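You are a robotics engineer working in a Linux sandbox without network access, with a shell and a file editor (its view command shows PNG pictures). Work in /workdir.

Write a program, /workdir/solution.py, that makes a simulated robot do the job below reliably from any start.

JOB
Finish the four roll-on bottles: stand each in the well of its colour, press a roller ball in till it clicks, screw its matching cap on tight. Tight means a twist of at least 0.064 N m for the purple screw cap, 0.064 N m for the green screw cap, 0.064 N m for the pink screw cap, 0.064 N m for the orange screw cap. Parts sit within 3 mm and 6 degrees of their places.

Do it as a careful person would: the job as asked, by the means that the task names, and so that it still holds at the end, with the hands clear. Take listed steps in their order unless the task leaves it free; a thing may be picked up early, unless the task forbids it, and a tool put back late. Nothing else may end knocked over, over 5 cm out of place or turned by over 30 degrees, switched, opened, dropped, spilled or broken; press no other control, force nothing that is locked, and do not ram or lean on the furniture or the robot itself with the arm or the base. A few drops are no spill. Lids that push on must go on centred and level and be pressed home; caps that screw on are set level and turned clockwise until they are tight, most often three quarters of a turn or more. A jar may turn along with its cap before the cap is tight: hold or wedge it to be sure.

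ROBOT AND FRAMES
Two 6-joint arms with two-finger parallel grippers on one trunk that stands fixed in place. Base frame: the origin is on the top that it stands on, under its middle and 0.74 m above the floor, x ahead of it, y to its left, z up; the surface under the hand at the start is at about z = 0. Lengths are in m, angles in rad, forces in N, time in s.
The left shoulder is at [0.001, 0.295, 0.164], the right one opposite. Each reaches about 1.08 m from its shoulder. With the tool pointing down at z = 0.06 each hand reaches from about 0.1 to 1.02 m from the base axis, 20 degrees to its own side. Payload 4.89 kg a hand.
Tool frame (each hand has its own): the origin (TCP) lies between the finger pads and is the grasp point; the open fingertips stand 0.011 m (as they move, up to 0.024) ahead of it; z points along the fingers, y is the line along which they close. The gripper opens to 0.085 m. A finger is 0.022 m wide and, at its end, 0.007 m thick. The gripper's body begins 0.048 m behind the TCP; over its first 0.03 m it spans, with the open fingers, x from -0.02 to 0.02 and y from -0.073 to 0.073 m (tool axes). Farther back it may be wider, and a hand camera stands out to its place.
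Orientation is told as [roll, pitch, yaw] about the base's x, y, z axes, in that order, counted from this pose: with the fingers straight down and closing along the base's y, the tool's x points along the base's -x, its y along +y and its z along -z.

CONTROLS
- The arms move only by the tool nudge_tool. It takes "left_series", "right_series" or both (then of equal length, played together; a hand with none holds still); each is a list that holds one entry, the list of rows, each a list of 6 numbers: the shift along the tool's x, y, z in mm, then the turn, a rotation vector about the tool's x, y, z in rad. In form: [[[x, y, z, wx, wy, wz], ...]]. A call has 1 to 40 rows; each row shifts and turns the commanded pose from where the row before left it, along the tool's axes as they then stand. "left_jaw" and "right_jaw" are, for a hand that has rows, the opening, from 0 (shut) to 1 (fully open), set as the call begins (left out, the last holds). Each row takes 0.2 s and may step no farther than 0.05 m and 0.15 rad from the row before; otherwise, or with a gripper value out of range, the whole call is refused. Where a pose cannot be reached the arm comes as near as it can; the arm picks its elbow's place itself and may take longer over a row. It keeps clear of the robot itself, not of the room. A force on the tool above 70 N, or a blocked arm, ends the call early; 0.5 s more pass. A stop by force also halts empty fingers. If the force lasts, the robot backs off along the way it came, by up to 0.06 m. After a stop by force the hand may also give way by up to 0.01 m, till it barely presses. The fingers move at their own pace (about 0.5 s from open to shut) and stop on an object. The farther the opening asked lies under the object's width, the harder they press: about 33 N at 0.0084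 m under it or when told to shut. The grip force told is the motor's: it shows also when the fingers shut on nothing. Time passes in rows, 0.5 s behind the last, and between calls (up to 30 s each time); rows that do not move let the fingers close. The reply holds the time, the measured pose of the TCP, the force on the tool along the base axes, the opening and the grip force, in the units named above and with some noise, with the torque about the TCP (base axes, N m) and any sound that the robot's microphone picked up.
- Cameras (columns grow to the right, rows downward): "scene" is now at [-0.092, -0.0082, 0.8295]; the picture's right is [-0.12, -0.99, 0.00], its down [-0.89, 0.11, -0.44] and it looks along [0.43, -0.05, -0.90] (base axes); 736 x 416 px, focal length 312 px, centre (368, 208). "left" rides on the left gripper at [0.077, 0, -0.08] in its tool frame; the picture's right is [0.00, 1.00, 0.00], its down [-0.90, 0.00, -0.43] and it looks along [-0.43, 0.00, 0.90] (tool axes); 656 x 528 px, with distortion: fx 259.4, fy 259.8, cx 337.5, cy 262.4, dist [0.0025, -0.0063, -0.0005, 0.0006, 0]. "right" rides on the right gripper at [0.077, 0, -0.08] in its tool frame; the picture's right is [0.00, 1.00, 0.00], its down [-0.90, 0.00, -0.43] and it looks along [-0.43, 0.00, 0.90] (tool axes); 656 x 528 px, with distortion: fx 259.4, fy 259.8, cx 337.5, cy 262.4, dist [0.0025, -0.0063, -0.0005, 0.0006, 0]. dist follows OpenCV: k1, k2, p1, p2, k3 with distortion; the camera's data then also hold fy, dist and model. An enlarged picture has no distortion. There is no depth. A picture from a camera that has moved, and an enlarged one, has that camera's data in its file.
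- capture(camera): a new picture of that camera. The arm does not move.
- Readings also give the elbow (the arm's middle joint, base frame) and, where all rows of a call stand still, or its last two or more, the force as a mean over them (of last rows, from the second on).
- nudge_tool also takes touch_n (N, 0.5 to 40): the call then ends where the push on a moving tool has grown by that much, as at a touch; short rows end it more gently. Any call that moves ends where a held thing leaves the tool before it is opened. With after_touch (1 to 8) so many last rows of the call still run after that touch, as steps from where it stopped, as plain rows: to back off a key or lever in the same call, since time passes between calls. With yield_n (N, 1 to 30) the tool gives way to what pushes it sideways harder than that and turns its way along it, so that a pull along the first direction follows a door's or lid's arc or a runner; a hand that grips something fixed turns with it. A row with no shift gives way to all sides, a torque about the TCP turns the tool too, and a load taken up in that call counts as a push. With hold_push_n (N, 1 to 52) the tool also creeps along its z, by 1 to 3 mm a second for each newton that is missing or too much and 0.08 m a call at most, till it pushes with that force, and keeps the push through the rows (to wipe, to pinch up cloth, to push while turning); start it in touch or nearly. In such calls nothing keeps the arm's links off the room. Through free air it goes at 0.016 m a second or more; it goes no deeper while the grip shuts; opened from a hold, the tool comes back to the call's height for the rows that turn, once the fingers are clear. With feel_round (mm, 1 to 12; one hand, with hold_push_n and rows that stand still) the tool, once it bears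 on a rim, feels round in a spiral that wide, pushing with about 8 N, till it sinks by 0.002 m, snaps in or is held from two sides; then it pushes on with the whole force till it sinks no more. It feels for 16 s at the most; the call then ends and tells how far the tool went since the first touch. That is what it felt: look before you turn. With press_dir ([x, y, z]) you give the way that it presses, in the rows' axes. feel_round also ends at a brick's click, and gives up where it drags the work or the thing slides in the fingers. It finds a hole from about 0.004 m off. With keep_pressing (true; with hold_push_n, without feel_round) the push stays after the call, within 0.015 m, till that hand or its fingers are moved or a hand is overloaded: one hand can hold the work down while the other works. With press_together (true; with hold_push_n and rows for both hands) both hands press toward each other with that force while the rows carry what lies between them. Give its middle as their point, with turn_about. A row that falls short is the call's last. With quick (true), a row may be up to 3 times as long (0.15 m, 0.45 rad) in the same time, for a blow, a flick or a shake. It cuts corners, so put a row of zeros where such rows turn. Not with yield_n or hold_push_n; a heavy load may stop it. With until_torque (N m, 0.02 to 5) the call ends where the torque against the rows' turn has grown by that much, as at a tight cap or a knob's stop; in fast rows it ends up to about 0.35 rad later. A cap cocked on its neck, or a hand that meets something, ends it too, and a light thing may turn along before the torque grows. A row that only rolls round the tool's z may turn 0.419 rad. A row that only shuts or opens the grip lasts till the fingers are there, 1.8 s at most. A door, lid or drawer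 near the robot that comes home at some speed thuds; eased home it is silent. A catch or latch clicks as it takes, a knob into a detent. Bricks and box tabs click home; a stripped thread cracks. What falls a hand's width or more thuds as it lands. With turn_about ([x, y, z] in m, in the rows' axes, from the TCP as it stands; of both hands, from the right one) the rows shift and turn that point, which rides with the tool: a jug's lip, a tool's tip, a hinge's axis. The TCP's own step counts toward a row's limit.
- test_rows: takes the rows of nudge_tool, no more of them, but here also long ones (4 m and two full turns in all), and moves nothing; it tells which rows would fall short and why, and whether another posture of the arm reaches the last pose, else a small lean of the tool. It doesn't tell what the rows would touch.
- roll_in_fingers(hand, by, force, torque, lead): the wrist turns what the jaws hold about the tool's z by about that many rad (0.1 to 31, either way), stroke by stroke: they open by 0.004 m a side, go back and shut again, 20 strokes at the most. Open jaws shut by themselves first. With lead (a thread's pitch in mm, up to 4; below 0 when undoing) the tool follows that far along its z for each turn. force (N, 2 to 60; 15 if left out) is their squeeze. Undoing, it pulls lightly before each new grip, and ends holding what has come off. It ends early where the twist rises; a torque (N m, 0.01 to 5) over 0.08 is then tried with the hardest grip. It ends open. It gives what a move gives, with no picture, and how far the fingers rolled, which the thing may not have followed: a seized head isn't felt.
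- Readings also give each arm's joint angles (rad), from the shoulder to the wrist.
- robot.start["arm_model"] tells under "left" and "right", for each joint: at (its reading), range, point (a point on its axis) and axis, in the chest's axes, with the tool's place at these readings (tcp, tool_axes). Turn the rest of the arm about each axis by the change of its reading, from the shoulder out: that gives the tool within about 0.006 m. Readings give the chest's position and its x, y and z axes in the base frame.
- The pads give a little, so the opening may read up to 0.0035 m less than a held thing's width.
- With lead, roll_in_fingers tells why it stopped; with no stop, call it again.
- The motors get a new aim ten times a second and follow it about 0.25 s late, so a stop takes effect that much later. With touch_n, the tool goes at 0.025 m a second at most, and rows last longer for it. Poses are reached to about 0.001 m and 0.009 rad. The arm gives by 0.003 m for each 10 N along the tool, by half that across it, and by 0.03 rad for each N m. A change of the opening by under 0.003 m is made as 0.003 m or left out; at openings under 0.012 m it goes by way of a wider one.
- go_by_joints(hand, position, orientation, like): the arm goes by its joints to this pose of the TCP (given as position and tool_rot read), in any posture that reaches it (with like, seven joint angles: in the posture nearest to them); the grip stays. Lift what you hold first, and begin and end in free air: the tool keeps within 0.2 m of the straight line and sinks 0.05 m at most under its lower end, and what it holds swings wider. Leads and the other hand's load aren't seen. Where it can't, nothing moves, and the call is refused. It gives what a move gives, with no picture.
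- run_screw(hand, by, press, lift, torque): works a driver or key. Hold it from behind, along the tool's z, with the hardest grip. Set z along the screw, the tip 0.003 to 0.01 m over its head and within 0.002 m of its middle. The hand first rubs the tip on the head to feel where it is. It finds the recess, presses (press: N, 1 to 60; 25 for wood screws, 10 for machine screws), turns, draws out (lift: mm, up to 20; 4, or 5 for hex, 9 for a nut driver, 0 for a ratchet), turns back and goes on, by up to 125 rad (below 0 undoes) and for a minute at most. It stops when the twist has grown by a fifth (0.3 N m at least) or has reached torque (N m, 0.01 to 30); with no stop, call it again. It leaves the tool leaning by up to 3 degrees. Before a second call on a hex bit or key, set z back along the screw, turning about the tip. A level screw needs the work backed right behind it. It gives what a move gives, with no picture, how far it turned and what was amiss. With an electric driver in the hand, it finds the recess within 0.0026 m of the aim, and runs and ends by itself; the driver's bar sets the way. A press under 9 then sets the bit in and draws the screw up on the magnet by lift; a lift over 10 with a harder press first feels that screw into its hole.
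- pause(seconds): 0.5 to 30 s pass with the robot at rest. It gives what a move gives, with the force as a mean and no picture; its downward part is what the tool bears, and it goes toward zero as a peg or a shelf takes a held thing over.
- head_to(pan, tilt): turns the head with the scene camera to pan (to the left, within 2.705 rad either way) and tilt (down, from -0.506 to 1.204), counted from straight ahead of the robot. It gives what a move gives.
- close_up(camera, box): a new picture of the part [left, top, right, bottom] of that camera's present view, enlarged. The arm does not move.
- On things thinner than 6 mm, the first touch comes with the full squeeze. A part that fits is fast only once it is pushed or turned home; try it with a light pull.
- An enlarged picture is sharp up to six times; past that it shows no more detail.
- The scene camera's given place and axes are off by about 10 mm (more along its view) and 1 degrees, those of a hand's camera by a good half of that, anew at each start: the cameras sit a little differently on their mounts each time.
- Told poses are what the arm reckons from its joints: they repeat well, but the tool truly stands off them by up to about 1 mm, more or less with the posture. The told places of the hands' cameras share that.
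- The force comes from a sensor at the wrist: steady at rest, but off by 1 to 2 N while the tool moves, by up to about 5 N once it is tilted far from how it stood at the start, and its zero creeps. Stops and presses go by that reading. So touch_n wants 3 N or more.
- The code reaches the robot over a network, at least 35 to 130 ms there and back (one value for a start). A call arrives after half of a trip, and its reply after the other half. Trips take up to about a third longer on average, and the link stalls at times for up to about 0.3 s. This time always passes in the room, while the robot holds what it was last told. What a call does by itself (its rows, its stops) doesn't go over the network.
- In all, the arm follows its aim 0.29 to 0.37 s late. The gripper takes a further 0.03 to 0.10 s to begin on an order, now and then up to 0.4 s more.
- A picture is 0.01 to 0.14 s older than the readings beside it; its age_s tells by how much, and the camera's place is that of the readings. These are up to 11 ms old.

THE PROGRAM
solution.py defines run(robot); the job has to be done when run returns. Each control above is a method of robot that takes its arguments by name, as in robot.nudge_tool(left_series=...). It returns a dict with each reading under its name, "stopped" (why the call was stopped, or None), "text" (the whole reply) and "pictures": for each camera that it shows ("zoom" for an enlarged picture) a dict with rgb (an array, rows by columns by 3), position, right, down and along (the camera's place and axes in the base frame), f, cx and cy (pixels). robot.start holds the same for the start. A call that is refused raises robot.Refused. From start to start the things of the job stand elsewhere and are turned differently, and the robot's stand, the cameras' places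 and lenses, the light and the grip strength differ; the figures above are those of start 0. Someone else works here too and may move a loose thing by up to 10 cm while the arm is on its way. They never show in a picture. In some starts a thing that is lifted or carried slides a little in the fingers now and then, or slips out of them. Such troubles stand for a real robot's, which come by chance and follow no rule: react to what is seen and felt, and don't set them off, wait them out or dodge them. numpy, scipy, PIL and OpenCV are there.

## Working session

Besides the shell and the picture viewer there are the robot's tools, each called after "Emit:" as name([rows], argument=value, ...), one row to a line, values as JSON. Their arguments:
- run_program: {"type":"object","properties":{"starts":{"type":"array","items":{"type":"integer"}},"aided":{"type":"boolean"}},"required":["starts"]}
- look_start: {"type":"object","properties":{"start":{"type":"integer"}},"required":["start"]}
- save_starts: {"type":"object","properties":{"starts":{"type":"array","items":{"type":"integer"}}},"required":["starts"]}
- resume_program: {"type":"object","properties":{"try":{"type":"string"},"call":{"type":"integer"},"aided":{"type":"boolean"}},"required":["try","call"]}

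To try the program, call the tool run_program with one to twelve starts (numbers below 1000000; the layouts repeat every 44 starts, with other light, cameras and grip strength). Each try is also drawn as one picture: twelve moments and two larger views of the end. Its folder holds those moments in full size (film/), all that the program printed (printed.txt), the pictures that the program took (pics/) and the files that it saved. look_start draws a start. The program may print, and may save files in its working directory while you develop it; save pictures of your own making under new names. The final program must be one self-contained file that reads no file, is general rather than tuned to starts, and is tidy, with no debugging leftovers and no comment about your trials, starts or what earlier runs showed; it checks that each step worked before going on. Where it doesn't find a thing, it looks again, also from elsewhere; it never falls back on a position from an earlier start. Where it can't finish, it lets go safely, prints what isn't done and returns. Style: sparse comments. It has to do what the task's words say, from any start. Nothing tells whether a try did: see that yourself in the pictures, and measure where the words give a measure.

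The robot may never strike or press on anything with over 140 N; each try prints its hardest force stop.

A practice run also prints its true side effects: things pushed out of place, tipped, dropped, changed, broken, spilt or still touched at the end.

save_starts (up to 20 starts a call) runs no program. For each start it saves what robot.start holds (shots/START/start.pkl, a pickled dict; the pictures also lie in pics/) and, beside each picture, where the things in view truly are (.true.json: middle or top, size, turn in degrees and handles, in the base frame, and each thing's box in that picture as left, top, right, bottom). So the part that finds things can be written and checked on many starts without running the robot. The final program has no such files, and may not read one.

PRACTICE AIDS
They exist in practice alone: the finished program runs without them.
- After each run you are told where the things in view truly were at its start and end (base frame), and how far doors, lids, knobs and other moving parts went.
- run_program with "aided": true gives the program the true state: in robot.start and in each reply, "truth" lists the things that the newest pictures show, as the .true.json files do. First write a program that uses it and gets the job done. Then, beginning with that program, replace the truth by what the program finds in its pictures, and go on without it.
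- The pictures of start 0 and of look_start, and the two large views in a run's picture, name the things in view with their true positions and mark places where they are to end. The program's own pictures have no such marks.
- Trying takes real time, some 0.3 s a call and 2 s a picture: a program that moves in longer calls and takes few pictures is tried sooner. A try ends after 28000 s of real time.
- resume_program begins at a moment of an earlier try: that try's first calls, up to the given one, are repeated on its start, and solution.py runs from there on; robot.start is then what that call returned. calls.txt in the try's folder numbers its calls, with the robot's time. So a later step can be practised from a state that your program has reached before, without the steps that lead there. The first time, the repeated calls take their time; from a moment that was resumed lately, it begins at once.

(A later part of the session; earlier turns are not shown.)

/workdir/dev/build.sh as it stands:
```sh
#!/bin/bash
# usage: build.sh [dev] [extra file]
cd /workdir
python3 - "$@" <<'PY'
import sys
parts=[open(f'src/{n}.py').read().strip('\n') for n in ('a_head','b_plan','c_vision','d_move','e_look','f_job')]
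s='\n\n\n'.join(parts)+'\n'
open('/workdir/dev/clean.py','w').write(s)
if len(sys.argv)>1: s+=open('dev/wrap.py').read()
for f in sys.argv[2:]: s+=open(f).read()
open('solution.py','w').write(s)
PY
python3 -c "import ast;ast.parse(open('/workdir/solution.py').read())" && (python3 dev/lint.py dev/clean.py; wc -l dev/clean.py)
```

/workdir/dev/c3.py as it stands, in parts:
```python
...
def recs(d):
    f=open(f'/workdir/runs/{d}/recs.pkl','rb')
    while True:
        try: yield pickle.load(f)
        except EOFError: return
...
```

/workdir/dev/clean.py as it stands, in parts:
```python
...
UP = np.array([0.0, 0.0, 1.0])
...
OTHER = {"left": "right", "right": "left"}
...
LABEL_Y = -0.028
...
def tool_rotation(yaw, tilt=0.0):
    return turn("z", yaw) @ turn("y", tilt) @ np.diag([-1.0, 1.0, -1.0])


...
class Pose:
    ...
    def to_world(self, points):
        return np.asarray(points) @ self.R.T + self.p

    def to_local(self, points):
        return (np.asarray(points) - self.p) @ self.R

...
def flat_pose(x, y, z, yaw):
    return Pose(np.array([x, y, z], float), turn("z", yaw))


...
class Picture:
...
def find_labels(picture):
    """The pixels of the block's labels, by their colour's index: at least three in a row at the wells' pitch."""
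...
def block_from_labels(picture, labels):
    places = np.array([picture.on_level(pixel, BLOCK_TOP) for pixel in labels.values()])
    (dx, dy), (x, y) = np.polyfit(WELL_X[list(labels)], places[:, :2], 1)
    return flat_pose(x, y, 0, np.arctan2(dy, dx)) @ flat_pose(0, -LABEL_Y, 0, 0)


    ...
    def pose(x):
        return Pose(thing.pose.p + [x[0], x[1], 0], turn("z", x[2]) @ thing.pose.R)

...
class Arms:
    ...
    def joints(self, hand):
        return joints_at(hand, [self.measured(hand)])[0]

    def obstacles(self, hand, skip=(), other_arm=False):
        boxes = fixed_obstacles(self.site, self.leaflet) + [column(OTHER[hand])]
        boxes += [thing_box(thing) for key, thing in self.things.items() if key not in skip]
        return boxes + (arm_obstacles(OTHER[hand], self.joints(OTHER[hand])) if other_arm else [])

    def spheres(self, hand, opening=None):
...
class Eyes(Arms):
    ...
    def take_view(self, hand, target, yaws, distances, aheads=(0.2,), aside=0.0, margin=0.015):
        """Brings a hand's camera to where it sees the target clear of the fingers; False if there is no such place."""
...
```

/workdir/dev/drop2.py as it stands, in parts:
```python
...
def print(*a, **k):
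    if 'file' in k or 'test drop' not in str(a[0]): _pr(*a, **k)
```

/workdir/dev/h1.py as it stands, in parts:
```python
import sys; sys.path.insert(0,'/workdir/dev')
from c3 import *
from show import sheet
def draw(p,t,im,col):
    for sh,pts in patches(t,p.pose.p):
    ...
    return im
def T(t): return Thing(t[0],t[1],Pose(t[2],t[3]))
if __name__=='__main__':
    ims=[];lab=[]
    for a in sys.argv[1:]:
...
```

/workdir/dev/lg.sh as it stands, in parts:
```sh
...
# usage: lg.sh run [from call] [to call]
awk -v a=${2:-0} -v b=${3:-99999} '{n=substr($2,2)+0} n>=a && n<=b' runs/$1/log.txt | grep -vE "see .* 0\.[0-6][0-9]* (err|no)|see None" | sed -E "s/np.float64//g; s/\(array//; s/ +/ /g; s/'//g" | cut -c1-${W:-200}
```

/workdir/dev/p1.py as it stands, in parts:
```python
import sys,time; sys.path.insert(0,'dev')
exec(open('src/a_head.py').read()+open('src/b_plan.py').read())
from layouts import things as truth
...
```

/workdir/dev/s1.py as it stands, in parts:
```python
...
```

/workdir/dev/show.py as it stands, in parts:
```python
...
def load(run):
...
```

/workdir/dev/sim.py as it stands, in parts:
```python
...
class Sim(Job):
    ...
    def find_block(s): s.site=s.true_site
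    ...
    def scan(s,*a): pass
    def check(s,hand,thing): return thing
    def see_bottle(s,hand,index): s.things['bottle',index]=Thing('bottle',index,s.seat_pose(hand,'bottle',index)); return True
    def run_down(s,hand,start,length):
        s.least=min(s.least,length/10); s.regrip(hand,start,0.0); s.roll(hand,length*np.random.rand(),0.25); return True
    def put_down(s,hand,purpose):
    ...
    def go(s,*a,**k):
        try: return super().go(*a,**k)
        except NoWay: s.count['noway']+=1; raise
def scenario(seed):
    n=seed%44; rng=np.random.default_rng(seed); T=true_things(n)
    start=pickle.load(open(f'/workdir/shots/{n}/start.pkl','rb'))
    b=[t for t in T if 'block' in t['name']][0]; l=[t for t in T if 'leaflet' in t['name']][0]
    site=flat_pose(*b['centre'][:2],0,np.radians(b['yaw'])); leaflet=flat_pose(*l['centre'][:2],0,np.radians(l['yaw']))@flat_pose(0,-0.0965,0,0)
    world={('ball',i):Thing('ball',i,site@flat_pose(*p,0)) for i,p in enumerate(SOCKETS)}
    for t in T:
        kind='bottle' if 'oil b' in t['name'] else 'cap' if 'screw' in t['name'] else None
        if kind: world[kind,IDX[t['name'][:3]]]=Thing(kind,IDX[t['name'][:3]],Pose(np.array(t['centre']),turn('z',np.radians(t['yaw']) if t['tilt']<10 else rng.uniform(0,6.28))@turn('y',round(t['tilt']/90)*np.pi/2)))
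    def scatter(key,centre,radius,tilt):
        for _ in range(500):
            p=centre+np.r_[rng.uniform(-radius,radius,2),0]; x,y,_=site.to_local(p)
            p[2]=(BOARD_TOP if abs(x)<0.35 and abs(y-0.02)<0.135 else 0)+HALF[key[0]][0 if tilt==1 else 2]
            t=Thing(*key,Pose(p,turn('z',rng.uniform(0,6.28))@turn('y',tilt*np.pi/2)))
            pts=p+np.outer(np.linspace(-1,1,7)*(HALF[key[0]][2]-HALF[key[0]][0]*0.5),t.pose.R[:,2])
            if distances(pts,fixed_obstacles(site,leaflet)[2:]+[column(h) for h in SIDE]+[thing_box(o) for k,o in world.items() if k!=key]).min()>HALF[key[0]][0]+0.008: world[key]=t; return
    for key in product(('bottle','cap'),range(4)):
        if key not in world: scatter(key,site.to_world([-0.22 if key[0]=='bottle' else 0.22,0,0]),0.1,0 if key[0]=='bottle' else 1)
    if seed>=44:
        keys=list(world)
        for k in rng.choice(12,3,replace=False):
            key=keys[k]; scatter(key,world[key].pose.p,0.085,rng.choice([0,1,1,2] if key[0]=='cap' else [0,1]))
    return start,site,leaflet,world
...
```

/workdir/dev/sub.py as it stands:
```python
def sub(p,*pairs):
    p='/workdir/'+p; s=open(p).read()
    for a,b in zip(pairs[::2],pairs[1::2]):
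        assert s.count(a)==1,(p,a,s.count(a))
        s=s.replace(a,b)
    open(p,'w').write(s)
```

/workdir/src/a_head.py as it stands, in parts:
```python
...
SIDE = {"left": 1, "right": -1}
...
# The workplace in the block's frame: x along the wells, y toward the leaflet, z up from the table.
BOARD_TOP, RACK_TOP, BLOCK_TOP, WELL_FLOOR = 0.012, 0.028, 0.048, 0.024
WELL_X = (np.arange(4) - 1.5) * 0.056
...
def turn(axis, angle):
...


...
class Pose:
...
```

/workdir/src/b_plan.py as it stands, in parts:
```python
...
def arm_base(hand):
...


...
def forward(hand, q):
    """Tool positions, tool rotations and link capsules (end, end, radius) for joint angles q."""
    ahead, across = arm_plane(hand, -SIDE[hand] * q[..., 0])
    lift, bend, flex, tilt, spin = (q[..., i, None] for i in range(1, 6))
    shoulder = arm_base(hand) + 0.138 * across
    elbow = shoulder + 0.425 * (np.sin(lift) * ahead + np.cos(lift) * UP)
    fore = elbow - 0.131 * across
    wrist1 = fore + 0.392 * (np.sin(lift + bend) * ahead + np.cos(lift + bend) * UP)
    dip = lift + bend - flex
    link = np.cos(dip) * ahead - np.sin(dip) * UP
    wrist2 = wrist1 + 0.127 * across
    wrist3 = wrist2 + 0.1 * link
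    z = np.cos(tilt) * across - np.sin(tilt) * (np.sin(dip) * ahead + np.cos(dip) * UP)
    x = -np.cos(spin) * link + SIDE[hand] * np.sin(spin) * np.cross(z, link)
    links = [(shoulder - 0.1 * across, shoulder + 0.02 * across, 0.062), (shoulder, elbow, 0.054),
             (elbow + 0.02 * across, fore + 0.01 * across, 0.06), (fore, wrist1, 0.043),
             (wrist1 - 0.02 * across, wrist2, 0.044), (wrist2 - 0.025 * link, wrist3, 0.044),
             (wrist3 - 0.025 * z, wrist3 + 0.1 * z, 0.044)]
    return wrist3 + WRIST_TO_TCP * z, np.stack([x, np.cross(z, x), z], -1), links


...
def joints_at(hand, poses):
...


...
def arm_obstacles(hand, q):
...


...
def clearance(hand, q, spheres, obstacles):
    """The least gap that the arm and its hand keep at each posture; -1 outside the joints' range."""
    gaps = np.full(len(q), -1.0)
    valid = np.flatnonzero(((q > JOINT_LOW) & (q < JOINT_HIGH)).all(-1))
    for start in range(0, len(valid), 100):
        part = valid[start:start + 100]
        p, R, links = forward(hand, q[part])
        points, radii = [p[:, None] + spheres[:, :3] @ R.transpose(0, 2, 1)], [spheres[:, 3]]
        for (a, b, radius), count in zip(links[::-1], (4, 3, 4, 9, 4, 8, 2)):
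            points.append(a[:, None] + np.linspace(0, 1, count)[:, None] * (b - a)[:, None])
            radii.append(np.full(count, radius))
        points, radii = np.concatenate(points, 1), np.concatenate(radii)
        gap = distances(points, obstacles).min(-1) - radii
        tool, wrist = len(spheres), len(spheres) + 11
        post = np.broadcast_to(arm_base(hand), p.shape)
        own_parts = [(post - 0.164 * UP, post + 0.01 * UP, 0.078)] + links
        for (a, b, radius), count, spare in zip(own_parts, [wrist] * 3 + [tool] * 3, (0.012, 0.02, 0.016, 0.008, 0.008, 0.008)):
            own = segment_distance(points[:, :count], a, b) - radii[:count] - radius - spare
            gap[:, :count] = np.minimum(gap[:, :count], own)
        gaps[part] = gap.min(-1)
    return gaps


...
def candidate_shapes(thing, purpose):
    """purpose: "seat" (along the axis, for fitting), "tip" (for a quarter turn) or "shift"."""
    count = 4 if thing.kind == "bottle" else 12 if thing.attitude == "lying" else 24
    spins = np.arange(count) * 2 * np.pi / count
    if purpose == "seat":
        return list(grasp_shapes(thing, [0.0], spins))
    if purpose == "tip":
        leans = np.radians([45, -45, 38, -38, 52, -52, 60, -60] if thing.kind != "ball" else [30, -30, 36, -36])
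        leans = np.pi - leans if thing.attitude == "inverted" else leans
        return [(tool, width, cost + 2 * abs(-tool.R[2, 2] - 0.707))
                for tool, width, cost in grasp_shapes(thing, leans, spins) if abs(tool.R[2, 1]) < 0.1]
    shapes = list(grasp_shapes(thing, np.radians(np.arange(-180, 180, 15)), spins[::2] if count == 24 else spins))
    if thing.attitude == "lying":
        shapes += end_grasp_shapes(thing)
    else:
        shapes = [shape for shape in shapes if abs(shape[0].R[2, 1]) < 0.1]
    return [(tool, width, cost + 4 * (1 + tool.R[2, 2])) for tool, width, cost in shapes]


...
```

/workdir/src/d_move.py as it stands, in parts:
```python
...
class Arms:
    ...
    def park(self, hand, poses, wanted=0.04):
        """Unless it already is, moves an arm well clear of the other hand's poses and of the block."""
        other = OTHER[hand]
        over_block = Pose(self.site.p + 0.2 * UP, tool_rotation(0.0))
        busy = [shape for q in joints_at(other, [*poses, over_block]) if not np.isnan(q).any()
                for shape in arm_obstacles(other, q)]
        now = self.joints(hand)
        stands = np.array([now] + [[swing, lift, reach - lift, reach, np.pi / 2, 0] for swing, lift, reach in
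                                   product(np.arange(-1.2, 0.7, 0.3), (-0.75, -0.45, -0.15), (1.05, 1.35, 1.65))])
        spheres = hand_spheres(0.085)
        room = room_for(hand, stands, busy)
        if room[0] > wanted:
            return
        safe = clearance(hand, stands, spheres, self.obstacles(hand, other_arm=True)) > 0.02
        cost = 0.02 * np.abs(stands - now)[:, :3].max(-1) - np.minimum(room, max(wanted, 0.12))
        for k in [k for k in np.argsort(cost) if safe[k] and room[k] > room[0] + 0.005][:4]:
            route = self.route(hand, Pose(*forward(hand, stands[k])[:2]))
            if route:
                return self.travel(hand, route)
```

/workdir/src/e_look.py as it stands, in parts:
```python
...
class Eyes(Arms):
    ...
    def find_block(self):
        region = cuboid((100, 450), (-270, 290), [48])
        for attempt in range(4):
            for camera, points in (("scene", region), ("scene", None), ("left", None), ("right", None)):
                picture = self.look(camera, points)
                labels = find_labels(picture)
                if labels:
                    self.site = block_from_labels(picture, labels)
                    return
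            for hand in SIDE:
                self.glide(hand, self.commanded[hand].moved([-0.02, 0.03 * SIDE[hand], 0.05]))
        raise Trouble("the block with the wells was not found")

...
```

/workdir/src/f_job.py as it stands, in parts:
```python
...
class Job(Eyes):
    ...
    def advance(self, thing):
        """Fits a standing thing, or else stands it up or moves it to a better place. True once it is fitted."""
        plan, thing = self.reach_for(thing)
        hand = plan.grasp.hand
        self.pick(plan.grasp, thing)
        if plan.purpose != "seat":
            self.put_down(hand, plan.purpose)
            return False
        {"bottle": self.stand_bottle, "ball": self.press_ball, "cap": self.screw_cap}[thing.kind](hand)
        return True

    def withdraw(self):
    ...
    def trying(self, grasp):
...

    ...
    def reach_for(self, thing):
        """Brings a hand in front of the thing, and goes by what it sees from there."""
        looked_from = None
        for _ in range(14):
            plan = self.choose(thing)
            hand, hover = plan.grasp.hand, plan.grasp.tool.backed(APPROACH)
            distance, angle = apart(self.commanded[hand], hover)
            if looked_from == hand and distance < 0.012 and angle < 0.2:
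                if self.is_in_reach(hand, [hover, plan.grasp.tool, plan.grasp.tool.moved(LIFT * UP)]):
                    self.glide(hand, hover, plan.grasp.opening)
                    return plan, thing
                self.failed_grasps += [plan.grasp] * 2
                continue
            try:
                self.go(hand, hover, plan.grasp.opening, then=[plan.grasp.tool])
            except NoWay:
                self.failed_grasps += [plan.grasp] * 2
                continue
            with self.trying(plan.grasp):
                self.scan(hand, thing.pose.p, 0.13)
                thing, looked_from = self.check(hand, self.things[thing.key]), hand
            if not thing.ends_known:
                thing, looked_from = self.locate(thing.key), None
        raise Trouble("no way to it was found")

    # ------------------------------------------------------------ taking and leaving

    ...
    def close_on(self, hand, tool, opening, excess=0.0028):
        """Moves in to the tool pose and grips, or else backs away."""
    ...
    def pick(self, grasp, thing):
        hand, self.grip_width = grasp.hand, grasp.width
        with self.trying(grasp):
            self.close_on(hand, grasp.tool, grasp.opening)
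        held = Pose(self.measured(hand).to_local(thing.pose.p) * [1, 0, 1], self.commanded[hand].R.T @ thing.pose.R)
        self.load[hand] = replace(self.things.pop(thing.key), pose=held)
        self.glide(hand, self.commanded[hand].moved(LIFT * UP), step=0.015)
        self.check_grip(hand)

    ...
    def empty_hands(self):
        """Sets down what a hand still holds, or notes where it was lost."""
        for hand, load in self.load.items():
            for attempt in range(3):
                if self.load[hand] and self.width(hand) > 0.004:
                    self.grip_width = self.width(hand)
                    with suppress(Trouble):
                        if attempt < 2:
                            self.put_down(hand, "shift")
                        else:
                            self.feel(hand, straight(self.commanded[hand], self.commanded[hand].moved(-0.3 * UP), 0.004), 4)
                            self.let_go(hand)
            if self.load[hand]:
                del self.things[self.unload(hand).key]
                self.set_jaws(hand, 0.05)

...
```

```bash
cd /workdir; export OMP_NUM_THREADS=1 OPENBLAS_NUM_THREADS=1; cat > /tmp/p2.py <<'EOF'
import sys; sys.path.insert(0,'/workdir/dev')
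from sub import sub
sub('src/b_plan.py', 'count = 4 if thing.kind == "bottle" else 12 if thing.attitude == "lying" else 24', 'count = 4 if thing.kind == "bottle" else 24')
sub('src/a_head.py', 'BOARD_TOP, RACK_TOP, BLOCK_TOP, WELL_FLOOR = 0.012, 0.028, 0.048, 0.024', 'BOARD_TOP, RACK_TOP, BLOCK_TOP = 0.012, 0.028, 0.048')
sub('src/e_look.py', '        for attempt in range(4):\n', '        for _ in range(4):\n')
sub('src/f_job.py', '        for hand, load in self.load.items():\n', '        for hand in SIDE:\n')
sub('dev/sim.py', 'def check(s,hand,thing): return thing', '''def check(s,hand,thing):
        if thing.attitude=='lying': thing.pose=Pose(thing.pose.p,turn('z',np.arctan2(thing.pose.R[1,2],thing.pose.R[0,2]))@turn('y',np.pi/2))
        return thing''')
EOF
python3 /tmp/p2.py; dev/build.sh dev dev/drop2.py; (python3 dev/sim.py 0 22 > /tmp/sa.txt 2>&1 & python3 dev/sim.py 22 44 > /tmp/sb.txt 2>&1; wait); cat /tmp/sa.txt /tmp/sb.txt | sed "s/'//g" | awk '$2!="ok" || $6!="0," || $8!="0," || $12>2' | cut -c1-260; cat /tmp/sa.txt /tmp/sb.txt | grep -c " ok "
```

```text
longest line 130
1660 dev/clean.py
2 ok  {put: 8, noway: 1, short: 0, rows: 1231} maxput 4 stroke 5.4 [orange cap: there is no room to set it down] 7s
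3 ok  {put: 8, noway: 0, short: 0, rows: 1181} maxput 3 stroke 5.3  8s
Traceback (most recent call last):
  File "/workdir/dev/sim.py", line 82, in <module>
    for seed in (range(*a) if len(a)>1 else a): sys.stdout.write(one(seed,len(a)==1)+\n); sys.stdout.flush()
                                                                 ~~~^^^^^^^^^^^^^^^^
  File "/workdir/dev/sim.py", line 74, in one
    t=time.time(); sc=scenario(seed); j=Sim(*sc,verbose); j.per={}; out=[]
                      ~~~~~~~~^^^^^^
  File "/workdir/dev/sim.py", line 53, in scenario
    b=[t for t in T if block in t[name]][0]; l=[t for t in T if leaflet in t[name]][0]
      ~~~~~~~~~~~~~~~~~~~~~~~~~~~~~~~~~~~~~~^^^
IndexError: list index out of range
22 FAIL [((bottle, 0), upright, [-0.11, 0.099, 0.048]), ((bottle, 1), upright, [-0.32, -0.037, 0.048]), ((bottle, 2), upright, [-0.205, 0.121, 0.048]), ((bottle, 3), upright, [-0.126, -0.106, 0.048])] {put: 0, noway: 0, short: 0, rows: 29} maxput 0 stroke 10.0
24 ok  {put: 8, noway: 21, short: 0, rows: 1191} maxput 3 stroke 5.3 [green cap: there is no room to set it down] 30s
25 ok  {put: 8, noway: 4, short: 0, rows: 1182} maxput 2 stroke 5.4 [purple bottle: there is no way to its well] 9s
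30 FAIL [((bottle, 1), upright, [-0.313, -0.094, 0.048])] {put: 11, noway: 38, short: 0, rows: 1378} maxput 3 stroke 5.4 [green bottle: there is no way to its well, green bottle: neither hand can get at it, green bottle: neither hand can get at it] 26s
32 ok  {put: 7, noway: 0, short: 1, rows: 1089} maxput 2 stroke 5.4  5s
33 FAIL [((cap, 1), lying, [0.367, -0.133, 0.012])] {put: 7, noway: 45, short: 14, rows: 1299} maxput 3 stroke 5.4 [green cap: there is no room to set it down, green cap: neither hand can get at it, green cap: neither hand can get at it] 40s
34 FAIL [((bottle, 0), upright, [-0.039, 0.07, 0.048]), ((bottle, 1), upright, [-0.346, 0.152, 0.048]), ((bottle, 2), upright, [-0.267, 0.046, 0.048]), ((bottle, 3), upright, [-0.283, 0.154, 0.048])] {put: 0, noway: 0, short: 0, rows: 29} maxput 0 stroke 10.0 
37 ok  {put: 6, noway: 1, short: 0, rows: 1170} maxput 2 stroke 5.4  5s
38 ok  {put: 8, noway: 2, short: 0, rows: 1196} maxput 2 stroke 5.3  6s
Traceback (most recent call last):
  File "/workdir/dev/sim.py", line 82, in <module>
    for seed in (range(*a) if len(a)>1 else a): sys.stdout.write(one(seed,len(a)==1)+\n); sys.stdout.flush()
                                                                 ~~~^^^^^^^^^^^^^^^^
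  File "/workdir/dev/sim.py", line 74, in one
    t=time.time(); sc=scenario(seed); j=Sim(*sc,verbose); j.per={}; out=[]
                      ~~~~~~~~^^^^^^
  File "/workdir/dev/sim.py", line 53, in scenario
    b=[t for t in T if block in t[name]][0]; l=[t for t in T if leaflet in t[name]][0]
      ~~~~~~~~~~~~~~~~~~~~~~~~~~~~~~~~~~~~~~^^^
IndexError: list index out of range
20
```

```bash
cd /workdir; export OMP_NUM_THREADS=1 OPENBLAS_NUM_THREADS=1; cat > /tmp/p3.py <<'EOF'
import sys; sys.path.insert(0,'/workdir/dev')
from sub import sub
sub('dev/sim.py', '''    b=[t for t in T if 'block' in t['name']][0]; l=[t for t in T if 'leaflet' in t['name']][0]
    site=flat_pose(*b['centre'][:2],0,np.radians(b['yaw'])); leaflet=flat_pose(*l['centre'][:2],0,np.radians(l['yaw']))@flat_pose(0,-0.0965,0,0)
''', '''    b=[t for t in T if 'board' in t['name']][0]; l=[t for t in T if 'leaflet' in t['name']]
    site=flat_pose(*b['centre'][:2],0,np.radians(b['yaw']))@flat_pose(0,-0.02,0,0)
    leaflet=flat_pose(*l[0]['centre'][:2],0,np.radians(l[0]['yaw']))@flat_pose(0,-0.0965,0,0) if l else site@flat_pose(rng.uniform(-0.08,0.08),0.19,0,0)
''', '''        except NoWay: s.count['noway']+=1; raise
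''', '''        except NoWay:
            s.count['noway']+=1; h=a[0]
            if s.verbose:
                q=joints_at(h,[s.commanded[h],a[1]])
                sys.stdout.write(f"  noway {h} {s.load[h] and s.load[h].key} from {s.commanded[h].p.round(2)} to {a[1].p.round(2)} gaps {clearance(h,q,s.spheres(h),s.obstacles(h)).round(3)} other {clearance(h,q,s.spheres(h),s.obstacles(h,other_arm=True)).round(3)} q {q.round(1).tolist()} oq {s.joints(OTHER[h]).round(1)}\\n")
            raise
''')
EOF
python3 /tmp/p3.py; for s in 22 34 2 25; do python3 dev/sim.py $s 2>&1 | grep -v "^(" | head -3 | cut -c1-330; done; for s in 24 30 33; do python3 dev/sim.py $s 2>&1 | grep noway | awk 'NR%9==1' | cut -c1-300; done
```

```text
22 FAIL [(('bottle', 0), 'upright', [-0.11, 0.1, 0.048]), (('bottle', 1), 'upright', [-0.32, -0.037, 0.048]), (('bottle', 2), 'upright', [-0.205, 0.122, 0.048]), (('bottle', 3), 'upright', [-0.126, -0.105, 0.048])] {'put': 0, 'noway': 0, 'short': 0, 'rows': 29} maxput 0 stroke 10.0 ['calibration views'] 0s
34 FAIL [(('bottle', 0), 'upright', [-0.038, 0.07, 0.048]), (('bottle', 1), 'upright', [-0.346, 0.151, 0.048]), (('bottle', 2), 'upright', [-0.267, 0.045, 0.048]), (('bottle', 3), 'upright', [-0.283, 0.154, 0.048])] {'put': 0, 'noway': 0, 'short': 0, 'rows': 29} maxput 0 stroke 10.0 ['calibration views'] 0s
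  noway right ('cap', 3) from [ 0.03 -0.23  0.09] to [ 0.09 -0.15  0.08] gaps [0.016 0.043] other [0.016 0.043] q [[0.7, -0.0, 2.4, 1.3, 1.5, 0.1], [0.5, 0.1, 2.4, 1.4, 1.2, 0.2]] oq [-1.2 -0.1  1.2  1.1  1.6 -0. ]
2 ok  {'put': 8, 'noway': 1, 'short': 0, 'rows': 1221} maxput 4 stroke 5.4 ['orange cap: there is no room to set it down'] 5s
  noway right ('bottle', 0) from [0.2  0.31 0.13] to [0.27 0.05 0.14] gaps [0.027 0.02 ] other [0.027 0.02 ] q [[1.2, 0.7, 1.3, 1.9, 1.6, 0.8], [0.9, 0.1, 2.0, 2.1, 1.6, 0.7]] oq [ 0.6 -0.5  1.5  1.   1.6  0. ]
  noway right ('bottle', 0) from [0.2  0.31 0.13] to [0.27 0.05 0.14] gaps [0.027 0.02 ] other [0.027 0.02 ] q [[1.2, 0.7, 1.3, 1.9, 1.6, 0.8], [0.9, 0.1, 2.0, 2.1, 1.6, -0.9]] oq [ 0.6 -0.5  1.5  1.   1.6  0. ]
  noway right ('bottle', 0) from [0.2  0.31 0.13] to [0.27 0.05 0.14] gaps [0.027 0.02 ] other [0.027 0.02 ] q [[1.2, 0.7, 1.3, 1.9, 1.6, 0.8], [0.9, 0.1, 2.0, 2.1, 1.6, 2.3]] oq [ 0.6 -0.5  1.5  1.   1.6  0. ]
  noway left ('cap', 1) from [ 0.25 -0.35  0.1 ] to [0.26 0.12 0.09] gaps [0.023 0.039] other [0.011 0.039] q [[1.3, 0.7, 1.5, 2.6, 1.9, 0.6], [0.2, 0.2, 2.2, 1.5, 1.0, 0.4]] oq [ 0.6 -0.8  1.8  1.1  1.6  0. ]
  noway right None from [ 0.3  -0.01  0.21] to [0.14 0.29 0.12] gaps [ 0.07  -0.002] other [ 0.07  -0.005] q [[0.8, -0.0, 2.0, 1.9, 1.6, 1.7], [1.3, 0.6, 1.4, 2.0, 1.6, 0.7]] oq [ 0.6 -0.5  1.5  1.   1.6  0. ]
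  noway right ('bottle', 1) from [0.14 0.29 0.13] to [0.25 0.22 0.12] gaps [0.007 0.031] other [0.005 0.03 ] q [[1.3, 0.6, 1.3, 1.9, 1.6, -2.4], [1.1, 0.5, 1.5, 2.0, 1.6, -0.5]] oq [ 0.6 -0.5  1.5  1.   1.6  0. ]
  noway right ('bottle', 1) from [0.14 0.29 0.13] to [0.34 0.17 0.12] gaps [0.007 0.031] other [0.005 0.031] q [[1.3, 0.6, 1.3, 1.9, 1.6, -2.4], [0.9, 0.5, 1.6, 2.1, 1.6, 0.4]] oq [ 0.6 -0.5  1.5  1.   1.6  0. ]
  noway right ('bottle', 1) from [0.14 0.29 0.13] to [0.34 0.29 0.12] gaps [0.007 0.031] other [0.005 0.031] q [[1.3, 0.6, 1.3, 1.9, 1.6, -2.4], [1.0, 0.7, 1.2, 1.9, 1.6, -1.1]] oq [ 0.6 -0.5  1.5  1.   1.6  0. ]
  noway right ('bottle', 1) from [0.14 0.29 0.13] to [0.35 0.05 0.12] gaps [0.007 0.031] other [0.005 0.031] q [[1.3, 0.6, 1.3, 1.9, 1.6, -2.4], [0.8, 0.2, 1.9, 2.1, 1.6, -1.3]] oq [ 0.6 -0.5  1.5  1.   1.6  0. ]
  noway right ('bottle', 3) from [0.14 0.28 0.13] to [ 0.18 -0.03  0.14] gaps [0.038 0.02 ] other [0.025 0.02 ] q [[1.3, 0.6, 1.4, 2.0, 1.6, -0.5], [0.9, -0.1, 2.2, 2.1, 1.6, -0.4]] oq [ 0.6 -0.1  1.2  1.1  1.6  0. ]
  noway left None from [0.42 0.17 0.43] to [ 0.05 -0.26  0.07] gaps [0.064 0.032] other [ 0.064 -0.009] q [[0.3, -0.2, 1.5, 1.4, 1.6, 0.0], [1.1, 0.6, 1.8, 2.3, 0.8, 1.5]] oq [-1.2 -0.7  1.8  1.1  1.6 -0. ]
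  noway left ('cap', 1) from [ 0.01 -0.27  0.08] to [0.28 0.26 0.09] gaps [0.029 0.043] other [0.005 0.043] q [[1.1, 0.6, 1.8, 2.4, 0.5, 1.5], [-0.2, 0.2, 2.3, 1.4, 1.3, 0.2]] oq [-1.2 -0.7  1.8  1.1  1.6 -0. ]
  noway left ('cap', 1) from [ 0.01 -0.27  0.08] to [0.32 0.29 0.09] gaps [0.029 0.018] other [0.005 0.018] q [[1.1, 0.6, 1.8, 2.4, 0.5, 1.5], [-0.8, -0.2, 2.6, 1.5, 0.9, 0.5]] oq [-1.2 -0.7  1.8  1.1  1.6 -0. ]
  noway left ('cap', 1) from [ 0.01 -0.27  0.08] to [0.33 0.28 0.09] gaps [0.029 0.043] other [0.005 0.043] q [[1.1, 0.6, 1.8, 2.4, 0.5, 1.5], [-0.5, 0.1, 2.3, 1.5, 1.1, 0.3]] oq [-1.2 -0.7  1.8  1.1  1.6 -0. ]
```

```bash
cd /workdir; export OMP_NUM_THREADS=1 OPENBLAS_NUM_THREADS=1; cat > /tmp/t.py <<'EOF'
import sys; sys.path.insert(0,'/workdir/dev')
from sim import *
for n in range(44):
    j=Sim(*scenario(n)); j.find_block(); out=[]
    for hand in SIDE:
        facing, side = j.site.yaw + np.pi / 2, SIDE[hand]; middle = j.site.to_world([0, LABEL_Y, BLOCK_TOP]); o=[]
        for distance in (0.25,):
            for yaw, aside in ((0, 0.45), (-1.1, 0.3), (0, -0.4), (1.0, -0.3)):
                r=j.take_view(hand, middle, facing + side * yaw * np.array([1, 0.7, 0.4]), (distance, distance + 0.05), (0.15, 0.0), -side * aside, 0.035)
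                o.append(int(r))
        out.append(o)
    lf=any(j.take_view(hand, j.site.to_world([0, 0.19, 0]), [facing], [distance], (0.42, 0.52)) for hand, distance in product(SIDE, (0.33, 0.4)))
    if np.sum(out)<8 or not lf: print(n,j.site.p.round(3),np.degrees(j.site.yaw).round(),out,lf)
EOF
python3 /tmp/t.py
```

```text
Traceback (most recent call last):
  File "/tmp/t.py", line 4, in <module>
    j=Sim(*scenario(n)); j.find_block(); out=[]
           ~~~~~~~~^^^
  File "/workdir/dev/sim.py", line 58, in scenario
    b=[t for t in T if 'board' in t['name']][0]; l=[t for t in T if 'leaflet' in t['name']]
      ~~~~~~~~~~~~~~~~~~~~~~~~~~~~~~~~~~~~~~^^^
IndexError: list index out of range
```

```bash
cd /workdir; export OMP_NUM_THREADS=1 OPENBLAS_NUM_THREADS=1; cat > /tmp/p3.py <<'EOF'
import sys; sys.path.insert(0,'/workdir/dev')
from sub import sub
sub('dev/sim.py', '''    b=[t for t in T if 'board' in t['name']][0]; l=''', '''    b=[t for t in T if 'board' in t['name'] or 'block' in t['name']]; l=''',
'''    site=flat_pose(*b['centre'][:2],0,np.radians(b['yaw']))@flat_pose(0,-0.02,0,0)
''', '''    if b: b=b[0]; site=flat_pose(*b['centre'][:2],0,np.radians(b['yaw']))@flat_pose(0,-0.02*('board' in b['name']),0,0)
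    else: site=next(block_from_labels(p,find_labels(p)) for p in map(as_picture,start['pictures'].values()) if find_labels(p))
''')
EOF
python3 /tmp/p3.py; python3 /tmp/t.py 2>&1 | tail -20
```

```text
22 [0.306 0.119 0.   ] -81.0 [[1, 1, 1, 1], [0, 0, 0, 0]] True
34 [0.296 0.113 0.   ] -82.0 [[1, 1, 1, 1], [0, 0, 0, 0]] True
```

```bash
cd /workdir; export OMP_NUM_THREADS=1 OPENBLAS_NUM_THREADS=1; cat > /tmp/t.py <<'EOF'
import sys; sys.path.insert(0,'/workdir/dev')
from sim import *
R=[]
for n in range(44):
    j=Sim(*scenario(n)); j.find_block()
    g=[clearance('right',j.joints('right')[None],j.spheres('right'),[o])[0] for o in j.obstacles('right')]
    R.append((round(min(g),3),n,int(np.argmin(g)),j.site.to_local(arm_base('right')).round(3).tolist(),round(g[6],3)))
for r in sorted(R)[:9]: print(r)
EOF
python3 /tmp/t.py 2>&1 | tail -20 | sed 's/np.float64//g'; python3 - <<'EOF'
import cv2, numpy as np
ims=[cv2.imread(f'/workdir/shots/{s}/pics/000_scene.png') for s in (22,34)]
cv2.imwrite('/workdir/dev/m.png',(255*(np.hstack(ims)/255.)**.75))
EOF
```

```text
((-0.027), 13, 4, [0.429, -0.156, 0.164], (0.064))
((-0.009), 31, 8, [0.499, -0.221, 0.164], (0.064))
((-0.006), 3, 5, [0.346, -0.194, 0.164], (0.065))
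((-0.006), 38, 8, [0.441, -0.132, 0.164], (0.065))
((-0.001), 4, 4, [0.47, -0.143, 0.164], (0.064))
((0.005), 37, 5, [0.507, -0.048, 0.164], (0.066))
((0.02), 2, 8, [0.508, -0.032, 0.164], (0.068))
((0.02), 11, 8, [0.504, -0.211, 0.164], (0.066))
((0.023), 22, 7, [0.494, -0.327, 0.164], (0.066))[ WARN:0@0.043] global loadsave.cpp:1063 imwrite_ Unsupported depth image for selected encoder is fallbacked to CV_8U.
```

View /workdir/dev/m.png

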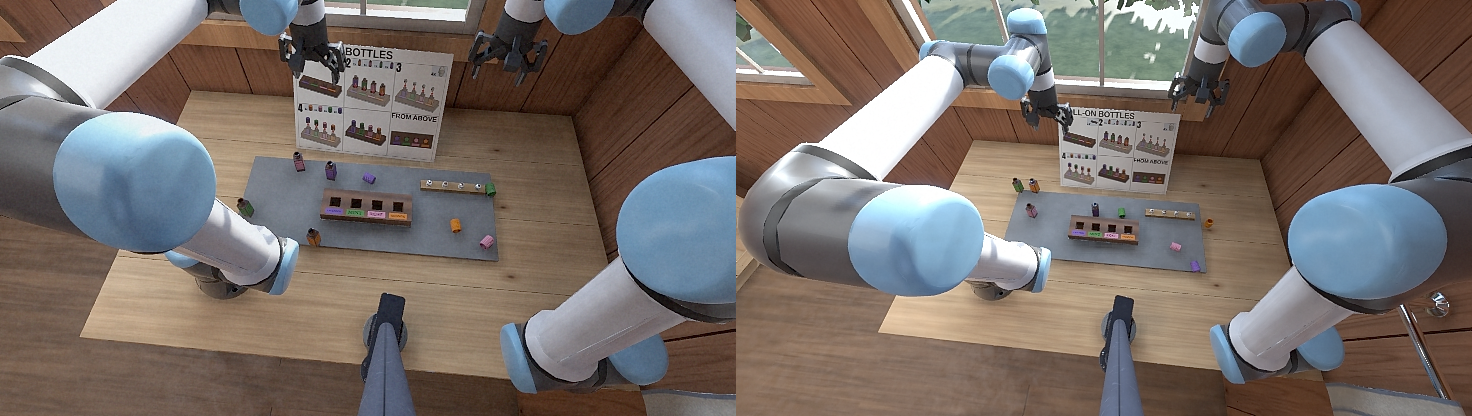

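```bash
cd /workdir; export OMP_NUM_THREADS=1 OPENBLAS_NUM_THREADS=1; cat > /tmp/p4.py <<'EOF'
import sys; sys.path.insert(0,'/workdir/dev')
from sub import sub
sub('src/b_plan.py', 'links = [(shoulder - 0.1 * across, shoulder + 0.02 * across, 0.062)', 'links = [(shoulder + 0.02 * across, shoulder - 0.1 * across, 0.062)',
 '(4, 3, 4, 9, 4, 8, 2)', '(4, 3, 4, 9, 4, 8, 1)')
sub('src/d_move.py', '''        """Unless it already is, moves an arm well clear of the other hand's poses and of the block."""
        other = OTHER[hand]
        over_block = Pose(self.site.p + 0.2 * UP, tool_rotation(0.0))
        busy = [shape for q in joints_at(other, [*poses, over_block]) if not np.isnan(q).any()
                for shape in arm_obstacles(other, q)]
''', '''        """Unless it already is, moves an arm well clear of the other hand's way between the block and these poses."""
        other = OTHER[hand]
        home, *postures = joints_at(other, [Pose(self.site.p + 0.2 * UP, tool_rotation(0.0)), *poses])
        busy = [shape for q, share in product(postures, np.linspace(0, 1, 5)) if not np.isnan(q + home).any()
                for shape in arm_obstacles(other, q + share * (home - q))]
''', '''product(np.arange(-1.2, 0.7, 0.3), (-0.75, -0.45, -0.15), (1.05, 1.35, 1.65))''', '''product(np.arange(-1.2, 1.3, 0.3), (-0.75, -0.45, -0.15), (0.6, 1.05, 1.35, 1.65))''')
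sub('src/f_job.py', '''        self.pick(plan.grasp, thing)
        if plan.purpose != "seat":
            self.put_down(hand, plan.purpose)
            return False
        {"bottle": self.stand_bottle, "ball": self.press_ball, "cap": self.screw_cap}[thing.kind](hand)
        return True
''', '''        with self.trying(plan.grasp):
            self.pick(plan.grasp, thing)
            if plan.purpose == "seat":
                {"bottle": self.stand_bottle, "ball": self.press_ball, "cap": self.screw_cap}[thing.kind](hand)
            else:
                self.put_down(hand, plan.purpose)
        return plan.purpose == "seat"
''', '''        with self.trying(grasp):
            self.close_on(hand, grasp.tool, grasp.opening)
''', '''        self.close_on(hand, grasp.tool, grasp.opening)
''')
EOF
python3 /tmp/p4.py; dev/build.sh dev dev/drop2.py
cat > dev/simall.sh <<'EOF'
#!/bin/bash
# usage: simall.sh from to
export OMP_NUM_THREADS=1 OPENBLAS_NUM_THREADS=1; m=$(( ($1+$2)/2 )); cd /workdir
(python3 dev/sim.py $1 $m > /tmp/sa.txt 2>&1 & python3 dev/sim.py $m $2 > /tmp/sb.txt 2>&1; wait)
cat /tmp/sa.txt /tmp/sb.txt | sed "s/'//g" | awk '$2!="ok" || $6+0>2 || $8+0>3 || $12>3 || $15 ~ /\[/' | cut -c1-260; cat /tmp/sa.txt /tmp/sb.txt | grep -c " ok "
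EOF
chmod +x dev/simall.sh; dev/simall.sh 0 44
```

```text
longest line 130
1660 dev/clean.py
5 FAIL [((cap, 2), lying, [-0.071, -0.121, 0.012])] {put: 3, noway: 0, short: 0, rows: 810} maxput 1 stroke 5.3 [pink cap: neither hand can get at it, pink cap: neither hand can get at it] 3s
13 FAIL [((cap, 1), lying, [-0.069, -0.059, 0.024])] {put: 4, noway: 0, short: 0, rows: 856} maxput 1 stroke 5.3 [green cap: neither hand can get at it, green cap: neither hand can get at it] 3s
33 ok  {put: 7, noway: 7, short: 1, rows: 1253} maxput 3 stroke 5.4  12s
42
```

```bash
cd /workdir; export OMP_NUM_THREADS=1 OPENBLAS_NUM_THREADS=1; cat > /tmp/t.py <<'EOF'
import sys; sys.path.insert(0,'/workdir/dev')
from s1 import *
n=0
for r in recs('024_start13'):
    if r['tag']=='see' and r['thing'] and r['score']>0.8 and r['n']<60:
        t=T(r['thing'])
        if t.attitude=='lying':
            c=min(r['truth'],key=lambda x:np.linalg.norm(t.pose.p-x['centre']))
            print(np.degrees(np.arctan2(t.pose.R[1,2],t.pose.R[0,2])).round(), c if n==0 else (c['yaw'],c['tilt'],c['size'])); n+=1
EOF
python3 /tmp/t.py; nohup dev/simall.sh 44 204 > /tmp/sim1.txt 2>&1 &
```

```text
42.0 {'name': 'green screw cap', 'centre': [0.247, 0.052, 0.024], 'size': [0.024, 0.024, 0.031], 'yaw': 134.0, 'tilt': 90, 'foot_top_z': [0.012, 0.036]}
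129.0 (-139.0, 90, [0.024, 0.024, 0.031])
68.0 (158.0, 90, [0.025, 0.025, 0.071])
57.0 (148.0, 90, [0.024, 0.024, 0.031])
109.0 (-163.0, 90, [0.024, 0.024, 0.031])
```

Emit:
run_program(starts=[4,22,34,25], aided=true)

```text
start 4: the program ran to its end; ended at 1020 s after 931 calls; force stops 0; side effects: none; picture: runs/025_start4/film.png
truly, at the start (base frame, m): lavender oil bottle middle [0.377, 0.094, 0.048], turned -35.0 degrees; mint oil bottle middle [0.172, 0.21, 0.048], turned -1.0 degrees; rose oil bottle middle [0.377, 0.146, 0.048], turned -142.0 degrees; orange oil bottle middle [0.428, 0.241, 0.048], turned -52.0 degrees; roller ball middle [0.328, -0.149, 0.031], turned -97.0 degrees; purple screw cap middle [0.143, -0.222, 0.024], turned -106.0 degrees; roller ball middle [0.323, -0.193, 0.031], turned -97.0 degrees; green screw cap middle [0.168, 0.13, 0.024], turned 40.0 degrees; roller ball middle [0.317, -0.238, 0.031], turned -97.0 degrees; pink screw cap middle [0.278, -0.23, 0.024], turned 76.0 degrees; roll-on bottle leaflet middle [0.55, -0.027, 0.133], turned -95.0 degrees; capping block middle [0.259, 0.029, 0.03], turned -97.0 degrees; grey work board middle [0.279, 0.026, 0.014], turned -97.0 degrees
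truly, at the end (base frame, m): lavender oil bottle middle [0.377, 0.094, 0.048], turned -35.0 degrees; mint oil bottle middle [0.172, 0.21, 0.048], turned -1.0 degrees; rose oil bottle middle [0.377, 0.146, 0.048], turned -142.0 degrees; orange oil bottle middle [0.428, 0.241, 0.048], turned -52.0 degrees; roller ball middle [0.404, -0.148, 0.008], turned 128.0 degrees; purple screw cap middle [0.14, -0.222, 0.024], turned 172.0 degrees; roller ball middle [0.442, -0.059, 0.008], turned -169.0 degrees; green screw cap middle [0.17, 0.132, 0.024], turned 42.0 degrees; roller ball middle [0.353, -0.224, 0.02], turned 100.0 degrees; pink screw cap middle [-0.086, -0.123, 0.012], turned -167.0 degrees; roller ball middle [0.312, -0.283, 0.031], turned -97.0 degrees; grey work board middle [0.279, 0.026, 0.014], turned -97.0 degrees; capping block middle [0.259, 0.029, 0.03], turned -97.0 degrees; roll-on bottle leaflet middle [0.55, -0.027, 0.133], turned -95.0 degrees
240s #238 roller ball: neither hand can get at it
501s #439 roller ball: it is no longer where it was
747s #694 roller ball: it was not found
840s #765 roller ball: stopped in row 21 (right hand): the held thing left the tool; the commanded pose is now the measured one
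853s #783 roller ball: it is no longer where it was
aborted
t 1020.2 calls 931 real 1811

start 22: the program ran to its end; ended at 1597 s after 1266 calls; force stops 0; side effects: none; picture: runs/025_start22/film.png
truly, at the start (base frame, m): lavender oil bottle middle [0.387, 0.243, 0.048], turned -91.0 degrees; mint oil bottle middle [0.219, 0.429, 0.048], turned 86.0 degrees; rose oil bottle middle [0.394, 0.34, 0.048], turned -65.0 degrees; orange oil bottle middle [0.182, 0.227, 0.048], turned 79.0 degrees; roller ball middle [0.421, -0.033, 0.031], turned -81.0 degrees; purple screw cap middle [0.401, 0.136, 0.024], turned -123.0 degrees; roller ball middle [0.428, -0.077, 0.031], turned -81.0 degrees; green screw cap middle [0.449, -0.204, 0.024], turned -163.0 degrees; roller ball middle [0.435, -0.121, 0.031], turned -81.0 degrees; pink screw cap middle [0.285, -0.207, 0.024], turned 158.0 degrees; roller ball middle [0.442, -0.166, 0.031], turned -81.0 degrees; orange screw cap middle [0.313, -0.123, 0.024], turned -172.0 degrees; roll-on bottle leaflet middle [0.586, 0.184, 0.133], turned -83.0 degrees; capping block middle [0.306, 0.119, 0.03], turned -81.0 degrees; grey work board middle [0.325, 0.122, 0.014], turned -81.0 degrees
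truly, at the end (base frame, m): lavender oil bottle middle [0.388, 0.244, 0.048], turned -90.0 degrees; mint oil bottle middle [0.219, 0.429, 0.048], turned 87.0 degrees; rose oil bottle middle [0.395, 0.341, 0.048], turned -65.0 degrees; orange oil bottle middle [0.183, 0.227, 0.048], turned 79.0 degrees; roller ball middle [0.563, -0.125, 0.008], turned -6.0 degrees; purple screw cap middle [0.4, 0.137, 0.024], turned 161.0 degrees; roller ball middle [0.26, 0.325, 0.024], turned -3.0 degrees; roller ball middle [0.437, -0.12, 0.031], turned 18.0 degrees; pink screw cap middle [0.285, -0.21, 0.024], turned -123.0 degrees; roller ball middle [0.434, -0.153, 0.036], turned -27.0 degrees; orange screw cap middle [0.314, -0.12, 0.024], turned 109.0 degrees; grey work board middle [0.327, 0.123, 0.014], turned -81.0 degrees; capping block middle [0.307, 0.119, 0.03], turned -81.0 degrees; roll-on bottle leaflet middle [0.586, 0.184, 0.133], turned -83.0 degrees
155s #137 roller ball: it is no longer where it was
183s #166 roller ball: it is no longer where it was
199s #186 roller ball: it is no longer where it was
230s #219 roller ball: it is no longer where it was
551s #461 roller ball: it is no longer where it was
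575s #486 roller ball: it is no longer where it was
675s #564 roller ball: it is no longer where it was
691s #583 roller ball: it is no longer where it was
756s #647 roller ball: no way to it was found
774s #669 roller ball: it is no longer where it was
778s #676 roller ball: it is no longer where it was
814s #706 roller ball: it is no longer where it was
950s #807 roller ball: it is no longer where it was
1229s #1005 roller ball: the left arm fell short of its goal
1376s #1116 roller ball: neither hand can get at it
1376s #1116 roller ball: neither hand can get at it
1389s #1125 roller ball: it is no longer where it was
1415s #1143 roller ball: it is no longer where it was
aborted
t 1596.5 calls 1266 real 2790

start 34: the program ran to its end; ended at 652 s after 561 calls; force stops 0; side effects: none; picture: runs/025_start34/film.png
truly, at the start (base frame, m): lavender oil bottle middle [0.36, 0.161, 0.048], turned 111.0 degrees; mint oil bottle middle [0.398, 0.477, 0.048], turned 89.0 degrees; rose oil bottle middle [0.304, 0.384, 0.048], turned 171.0 degrees; orange oil bottle middle [0.409, 0.415, 0.048], turned 86.0 degrees; roller ball middle [0.409, -0.04, 0.031], turned -82.0 degrees; purple screw cap middle [0.239, -0.208, 0.024], turned -65.0 degrees; roller ball middle [0.415, -0.085, 0.031], turned -82.0 degrees; green screw cap middle [0.383, 0.067, 0.024], turned -164.0 degrees; roller ball middle [0.421, -0.129, 0.031], turned -82.0 degrees; pink screw cap middle [0.293, -0.138, 0.024], turned -102.0 degrees; roller ball middle [0.427, -0.174, 0.031], turned -82.0 degrees; orange screw cap middle [0.417, -0.249, 0.016], turned -106.0 degrees; roll-on bottle leaflet middle [0.582, 0.136, 0.133], turned -82.0 degrees; capping block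 middle [0.296, 0.113, 0.03], turned -82.0 degrees; grey work board middle [0.316, 0.116, 0.014], turned -82.0 degrees
truly, at the end (base frame, m): lavender oil bottle middle [0.36, 0.161, 0.048], turned 111.0 degrees; mint oil bottle middle [0.398, 0.477, 0.048], turned 89.0 degrees; rose oil bottle middle [0.304, 0.384, 0.048], turned 171.0 degrees; orange oil bottle middle [0.409, 0.415, 0.048], turned 86.0 degrees; roller ball middle [0.492, 0.02, 0.01], turned -135.0 degrees; purple screw cap middle [0.239, -0.209, 0.024], turned -67.0 degrees; roller ball middle [0.473, -0.152, 0.02], turned -76.0 degrees; green screw cap middle [0.382, 0.07, 0.024], turned 109.0 degrees; roller ball middle [0.376, -0.099, 0.02], turned 114.0 degrees; pink screw cap middle [0.29, -0.138, 0.024], turned 169.0 degrees; roller ball middle [0.317, -0.152, 0.02], turned -155.0 degrees; orange screw cap middle [0.417, -0.249, 0.016], turned -106.0 degrees; grey work board middle [0.316, 0.116, 0.014], turned -82.0 degrees; capping block middle [0.296, 0.113, 0.03], turned -82.0 degrees; roll-on bottle leaflet middle [0.582, 0.136, 0.133], turned -82.0 degrees
84s #93 roller ball: neither hand can get at it
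119s #125 roller ball: it is no longer where it was
236s #214 roller ball: it is no longer where it was
309s #274 roller ball: it is no longer where it was
427s #380 roller ball: it is no longer where it was
aborted
t 651.8 calls 561 real 1139

start 25: the program ran to its end; ended at 1672 s after 1674 calls; force stops 0; side effects: none; picture: runs/025_start25/film.png
truly, at the start (base frame, m): lavender oil bottle middle [0.198, 0.308, 0.048], turned -65.0 degrees; mint oil bottle middle [0.255, 0.29, 0.048], turned 130.0 degrees; rose oil bottle middle [0.364, 0.398, 0.013], turned 160.0 degrees; orange oil bottle middle [0.188, 0.161, 0.048], turned -170.0 degrees; roller ball middle [0.403, -0.18, 0.031], turned -80.0 degrees; purple screw cap middle [0.385, -0.065, 0.024], turned 163.0 degrees; roller ball middle [0.411, -0.224, 0.031], turned -80.0 degrees; green screw cap middle [0.222, -0.135, 0.024], turned 79.0 degrees; roller ball middle [0.419, -0.269, 0.031], turned -80.0 degrees; pink screw cap middle [0.183, 0.042, 0.024], turned 140.0 degrees; roller ball middle [0.427, -0.313, 0.031], turned -80.0 degrees; orange screw cap middle [0.234, -0.207, 0.024], turned -50.0 degrees; roll-on bottle leaflet middle [0.572, 0.042, 0.133], turned -79.0 degrees; capping block middle [0.285, -0.031, 0.03], turned -80.0 degrees; grey work board middle [0.305, -0.028, 0.014], turned -80.0 degrees
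truly, at the end (base frame, m): lavender oil bottle middle [0.198, 0.308, 0.048], turned -65.0 degrees; mint oil bottle middle [0.255, 0.29, 0.048], turned 130.0 degrees; rose oil bottle middle [0.364, 0.398, 0.013], turned 160.0 degrees; orange oil bottle middle [0.188, 0.161, 0.048], turned -170.0 degrees; roller ball middle [0.347, -0.161, 0.02], turned -11.0 degrees; purple screw cap middle [0.383, -0.067, 0.024], turned -149.0 degrees; roller ball middle [0.357, -0.178, 0.02], turned -67.0 degrees; green screw cap middle [0.221, -0.132, 0.024], turned 109.0 degrees; roller ball middle [0.404, -0.176, 0.035], turned -109.0 degrees; pink screw cap middle [0.18, 0.043, 0.024], turned 176.0 degrees; roller ball middle [0.429, -0.315, 0.034], turned -93.0 degrees; orange screw cap middle [0.232, -0.21, 0.024], turned -127.0 degrees
76s #81 roller ball: the fingers did not close round it
82s #90 roller ball: it is no longer where it was
201s #195 roller ball: the fingers did not close round it
209s #204 roller ball: the fingers did not close round it
217s #213 roller ball: the fingers did not close round it
246s #243 roller ball: it is no longer where it was
296s #289 roller ball: the fingers did not close round it
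303s #298 roller ball: the fingers did not close round it
470s #476 roller ball: no way to it was found
520s #532 roller ball: no way to it was found
571s #588 roller ball: no way to it was found
624s #644 roller ball: no way to it was found
673s #700 roller ball: no way to it was found
724s #756 roller ball: no way to it was found
742s #779 roller ball: neither hand can get at it
794s #835 roller ball: no way to it was found
846s #892 roller ball: no way to it was found
897s #948 roller ball: no way to it was found
948s #1004 roller ball: no way to it was found
998s #1060 roller ball: no way to it was found
1048s #1116 roller ball: no way to it was found
1098s #1172 roller ball: no way to it was found
1124s #1201 roller ball: it is no longer where it was
1332s #1376 roller ball: it is no longer where it was
1382s #1427 roller ball: it is no longer where it was
1671s #1674 roller ball: it was not found
1671s #1674 roller ball: neither hand can get at it
1671s #1674 Not done: the purple bottle does not stand in its well.
1671s #1674 Not done: the purple bottle does not have its roller ball clicked in.
1671s #1674 Not done: the purple bottle does not have its cap on tight.
1671s #1674 Not done: the green bottle does not stand in its well.
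1671s #1674 Not done: the green bottle does not have its roller ball clicked in.
1671s #1674 Not done: the green bottle does not have its cap on tight.
1671s #1674 Not done: the pink bottle does not stand in its well.
1671s #1674 Not done: the pink bottle does not have its roller ball clicked in.
1671s #1674 Not done: the pink bottle does not have its cap on tight.
1671s #1674 Not done: the orange bottle does not stand in its well.
1671s #1674 Not done: the orange bottle does not have its roller ball clicked in.
1671s #1674 Not done: the orange bottle does not have its cap on tight.
t 1671.4 calls 1674 real 2941
```

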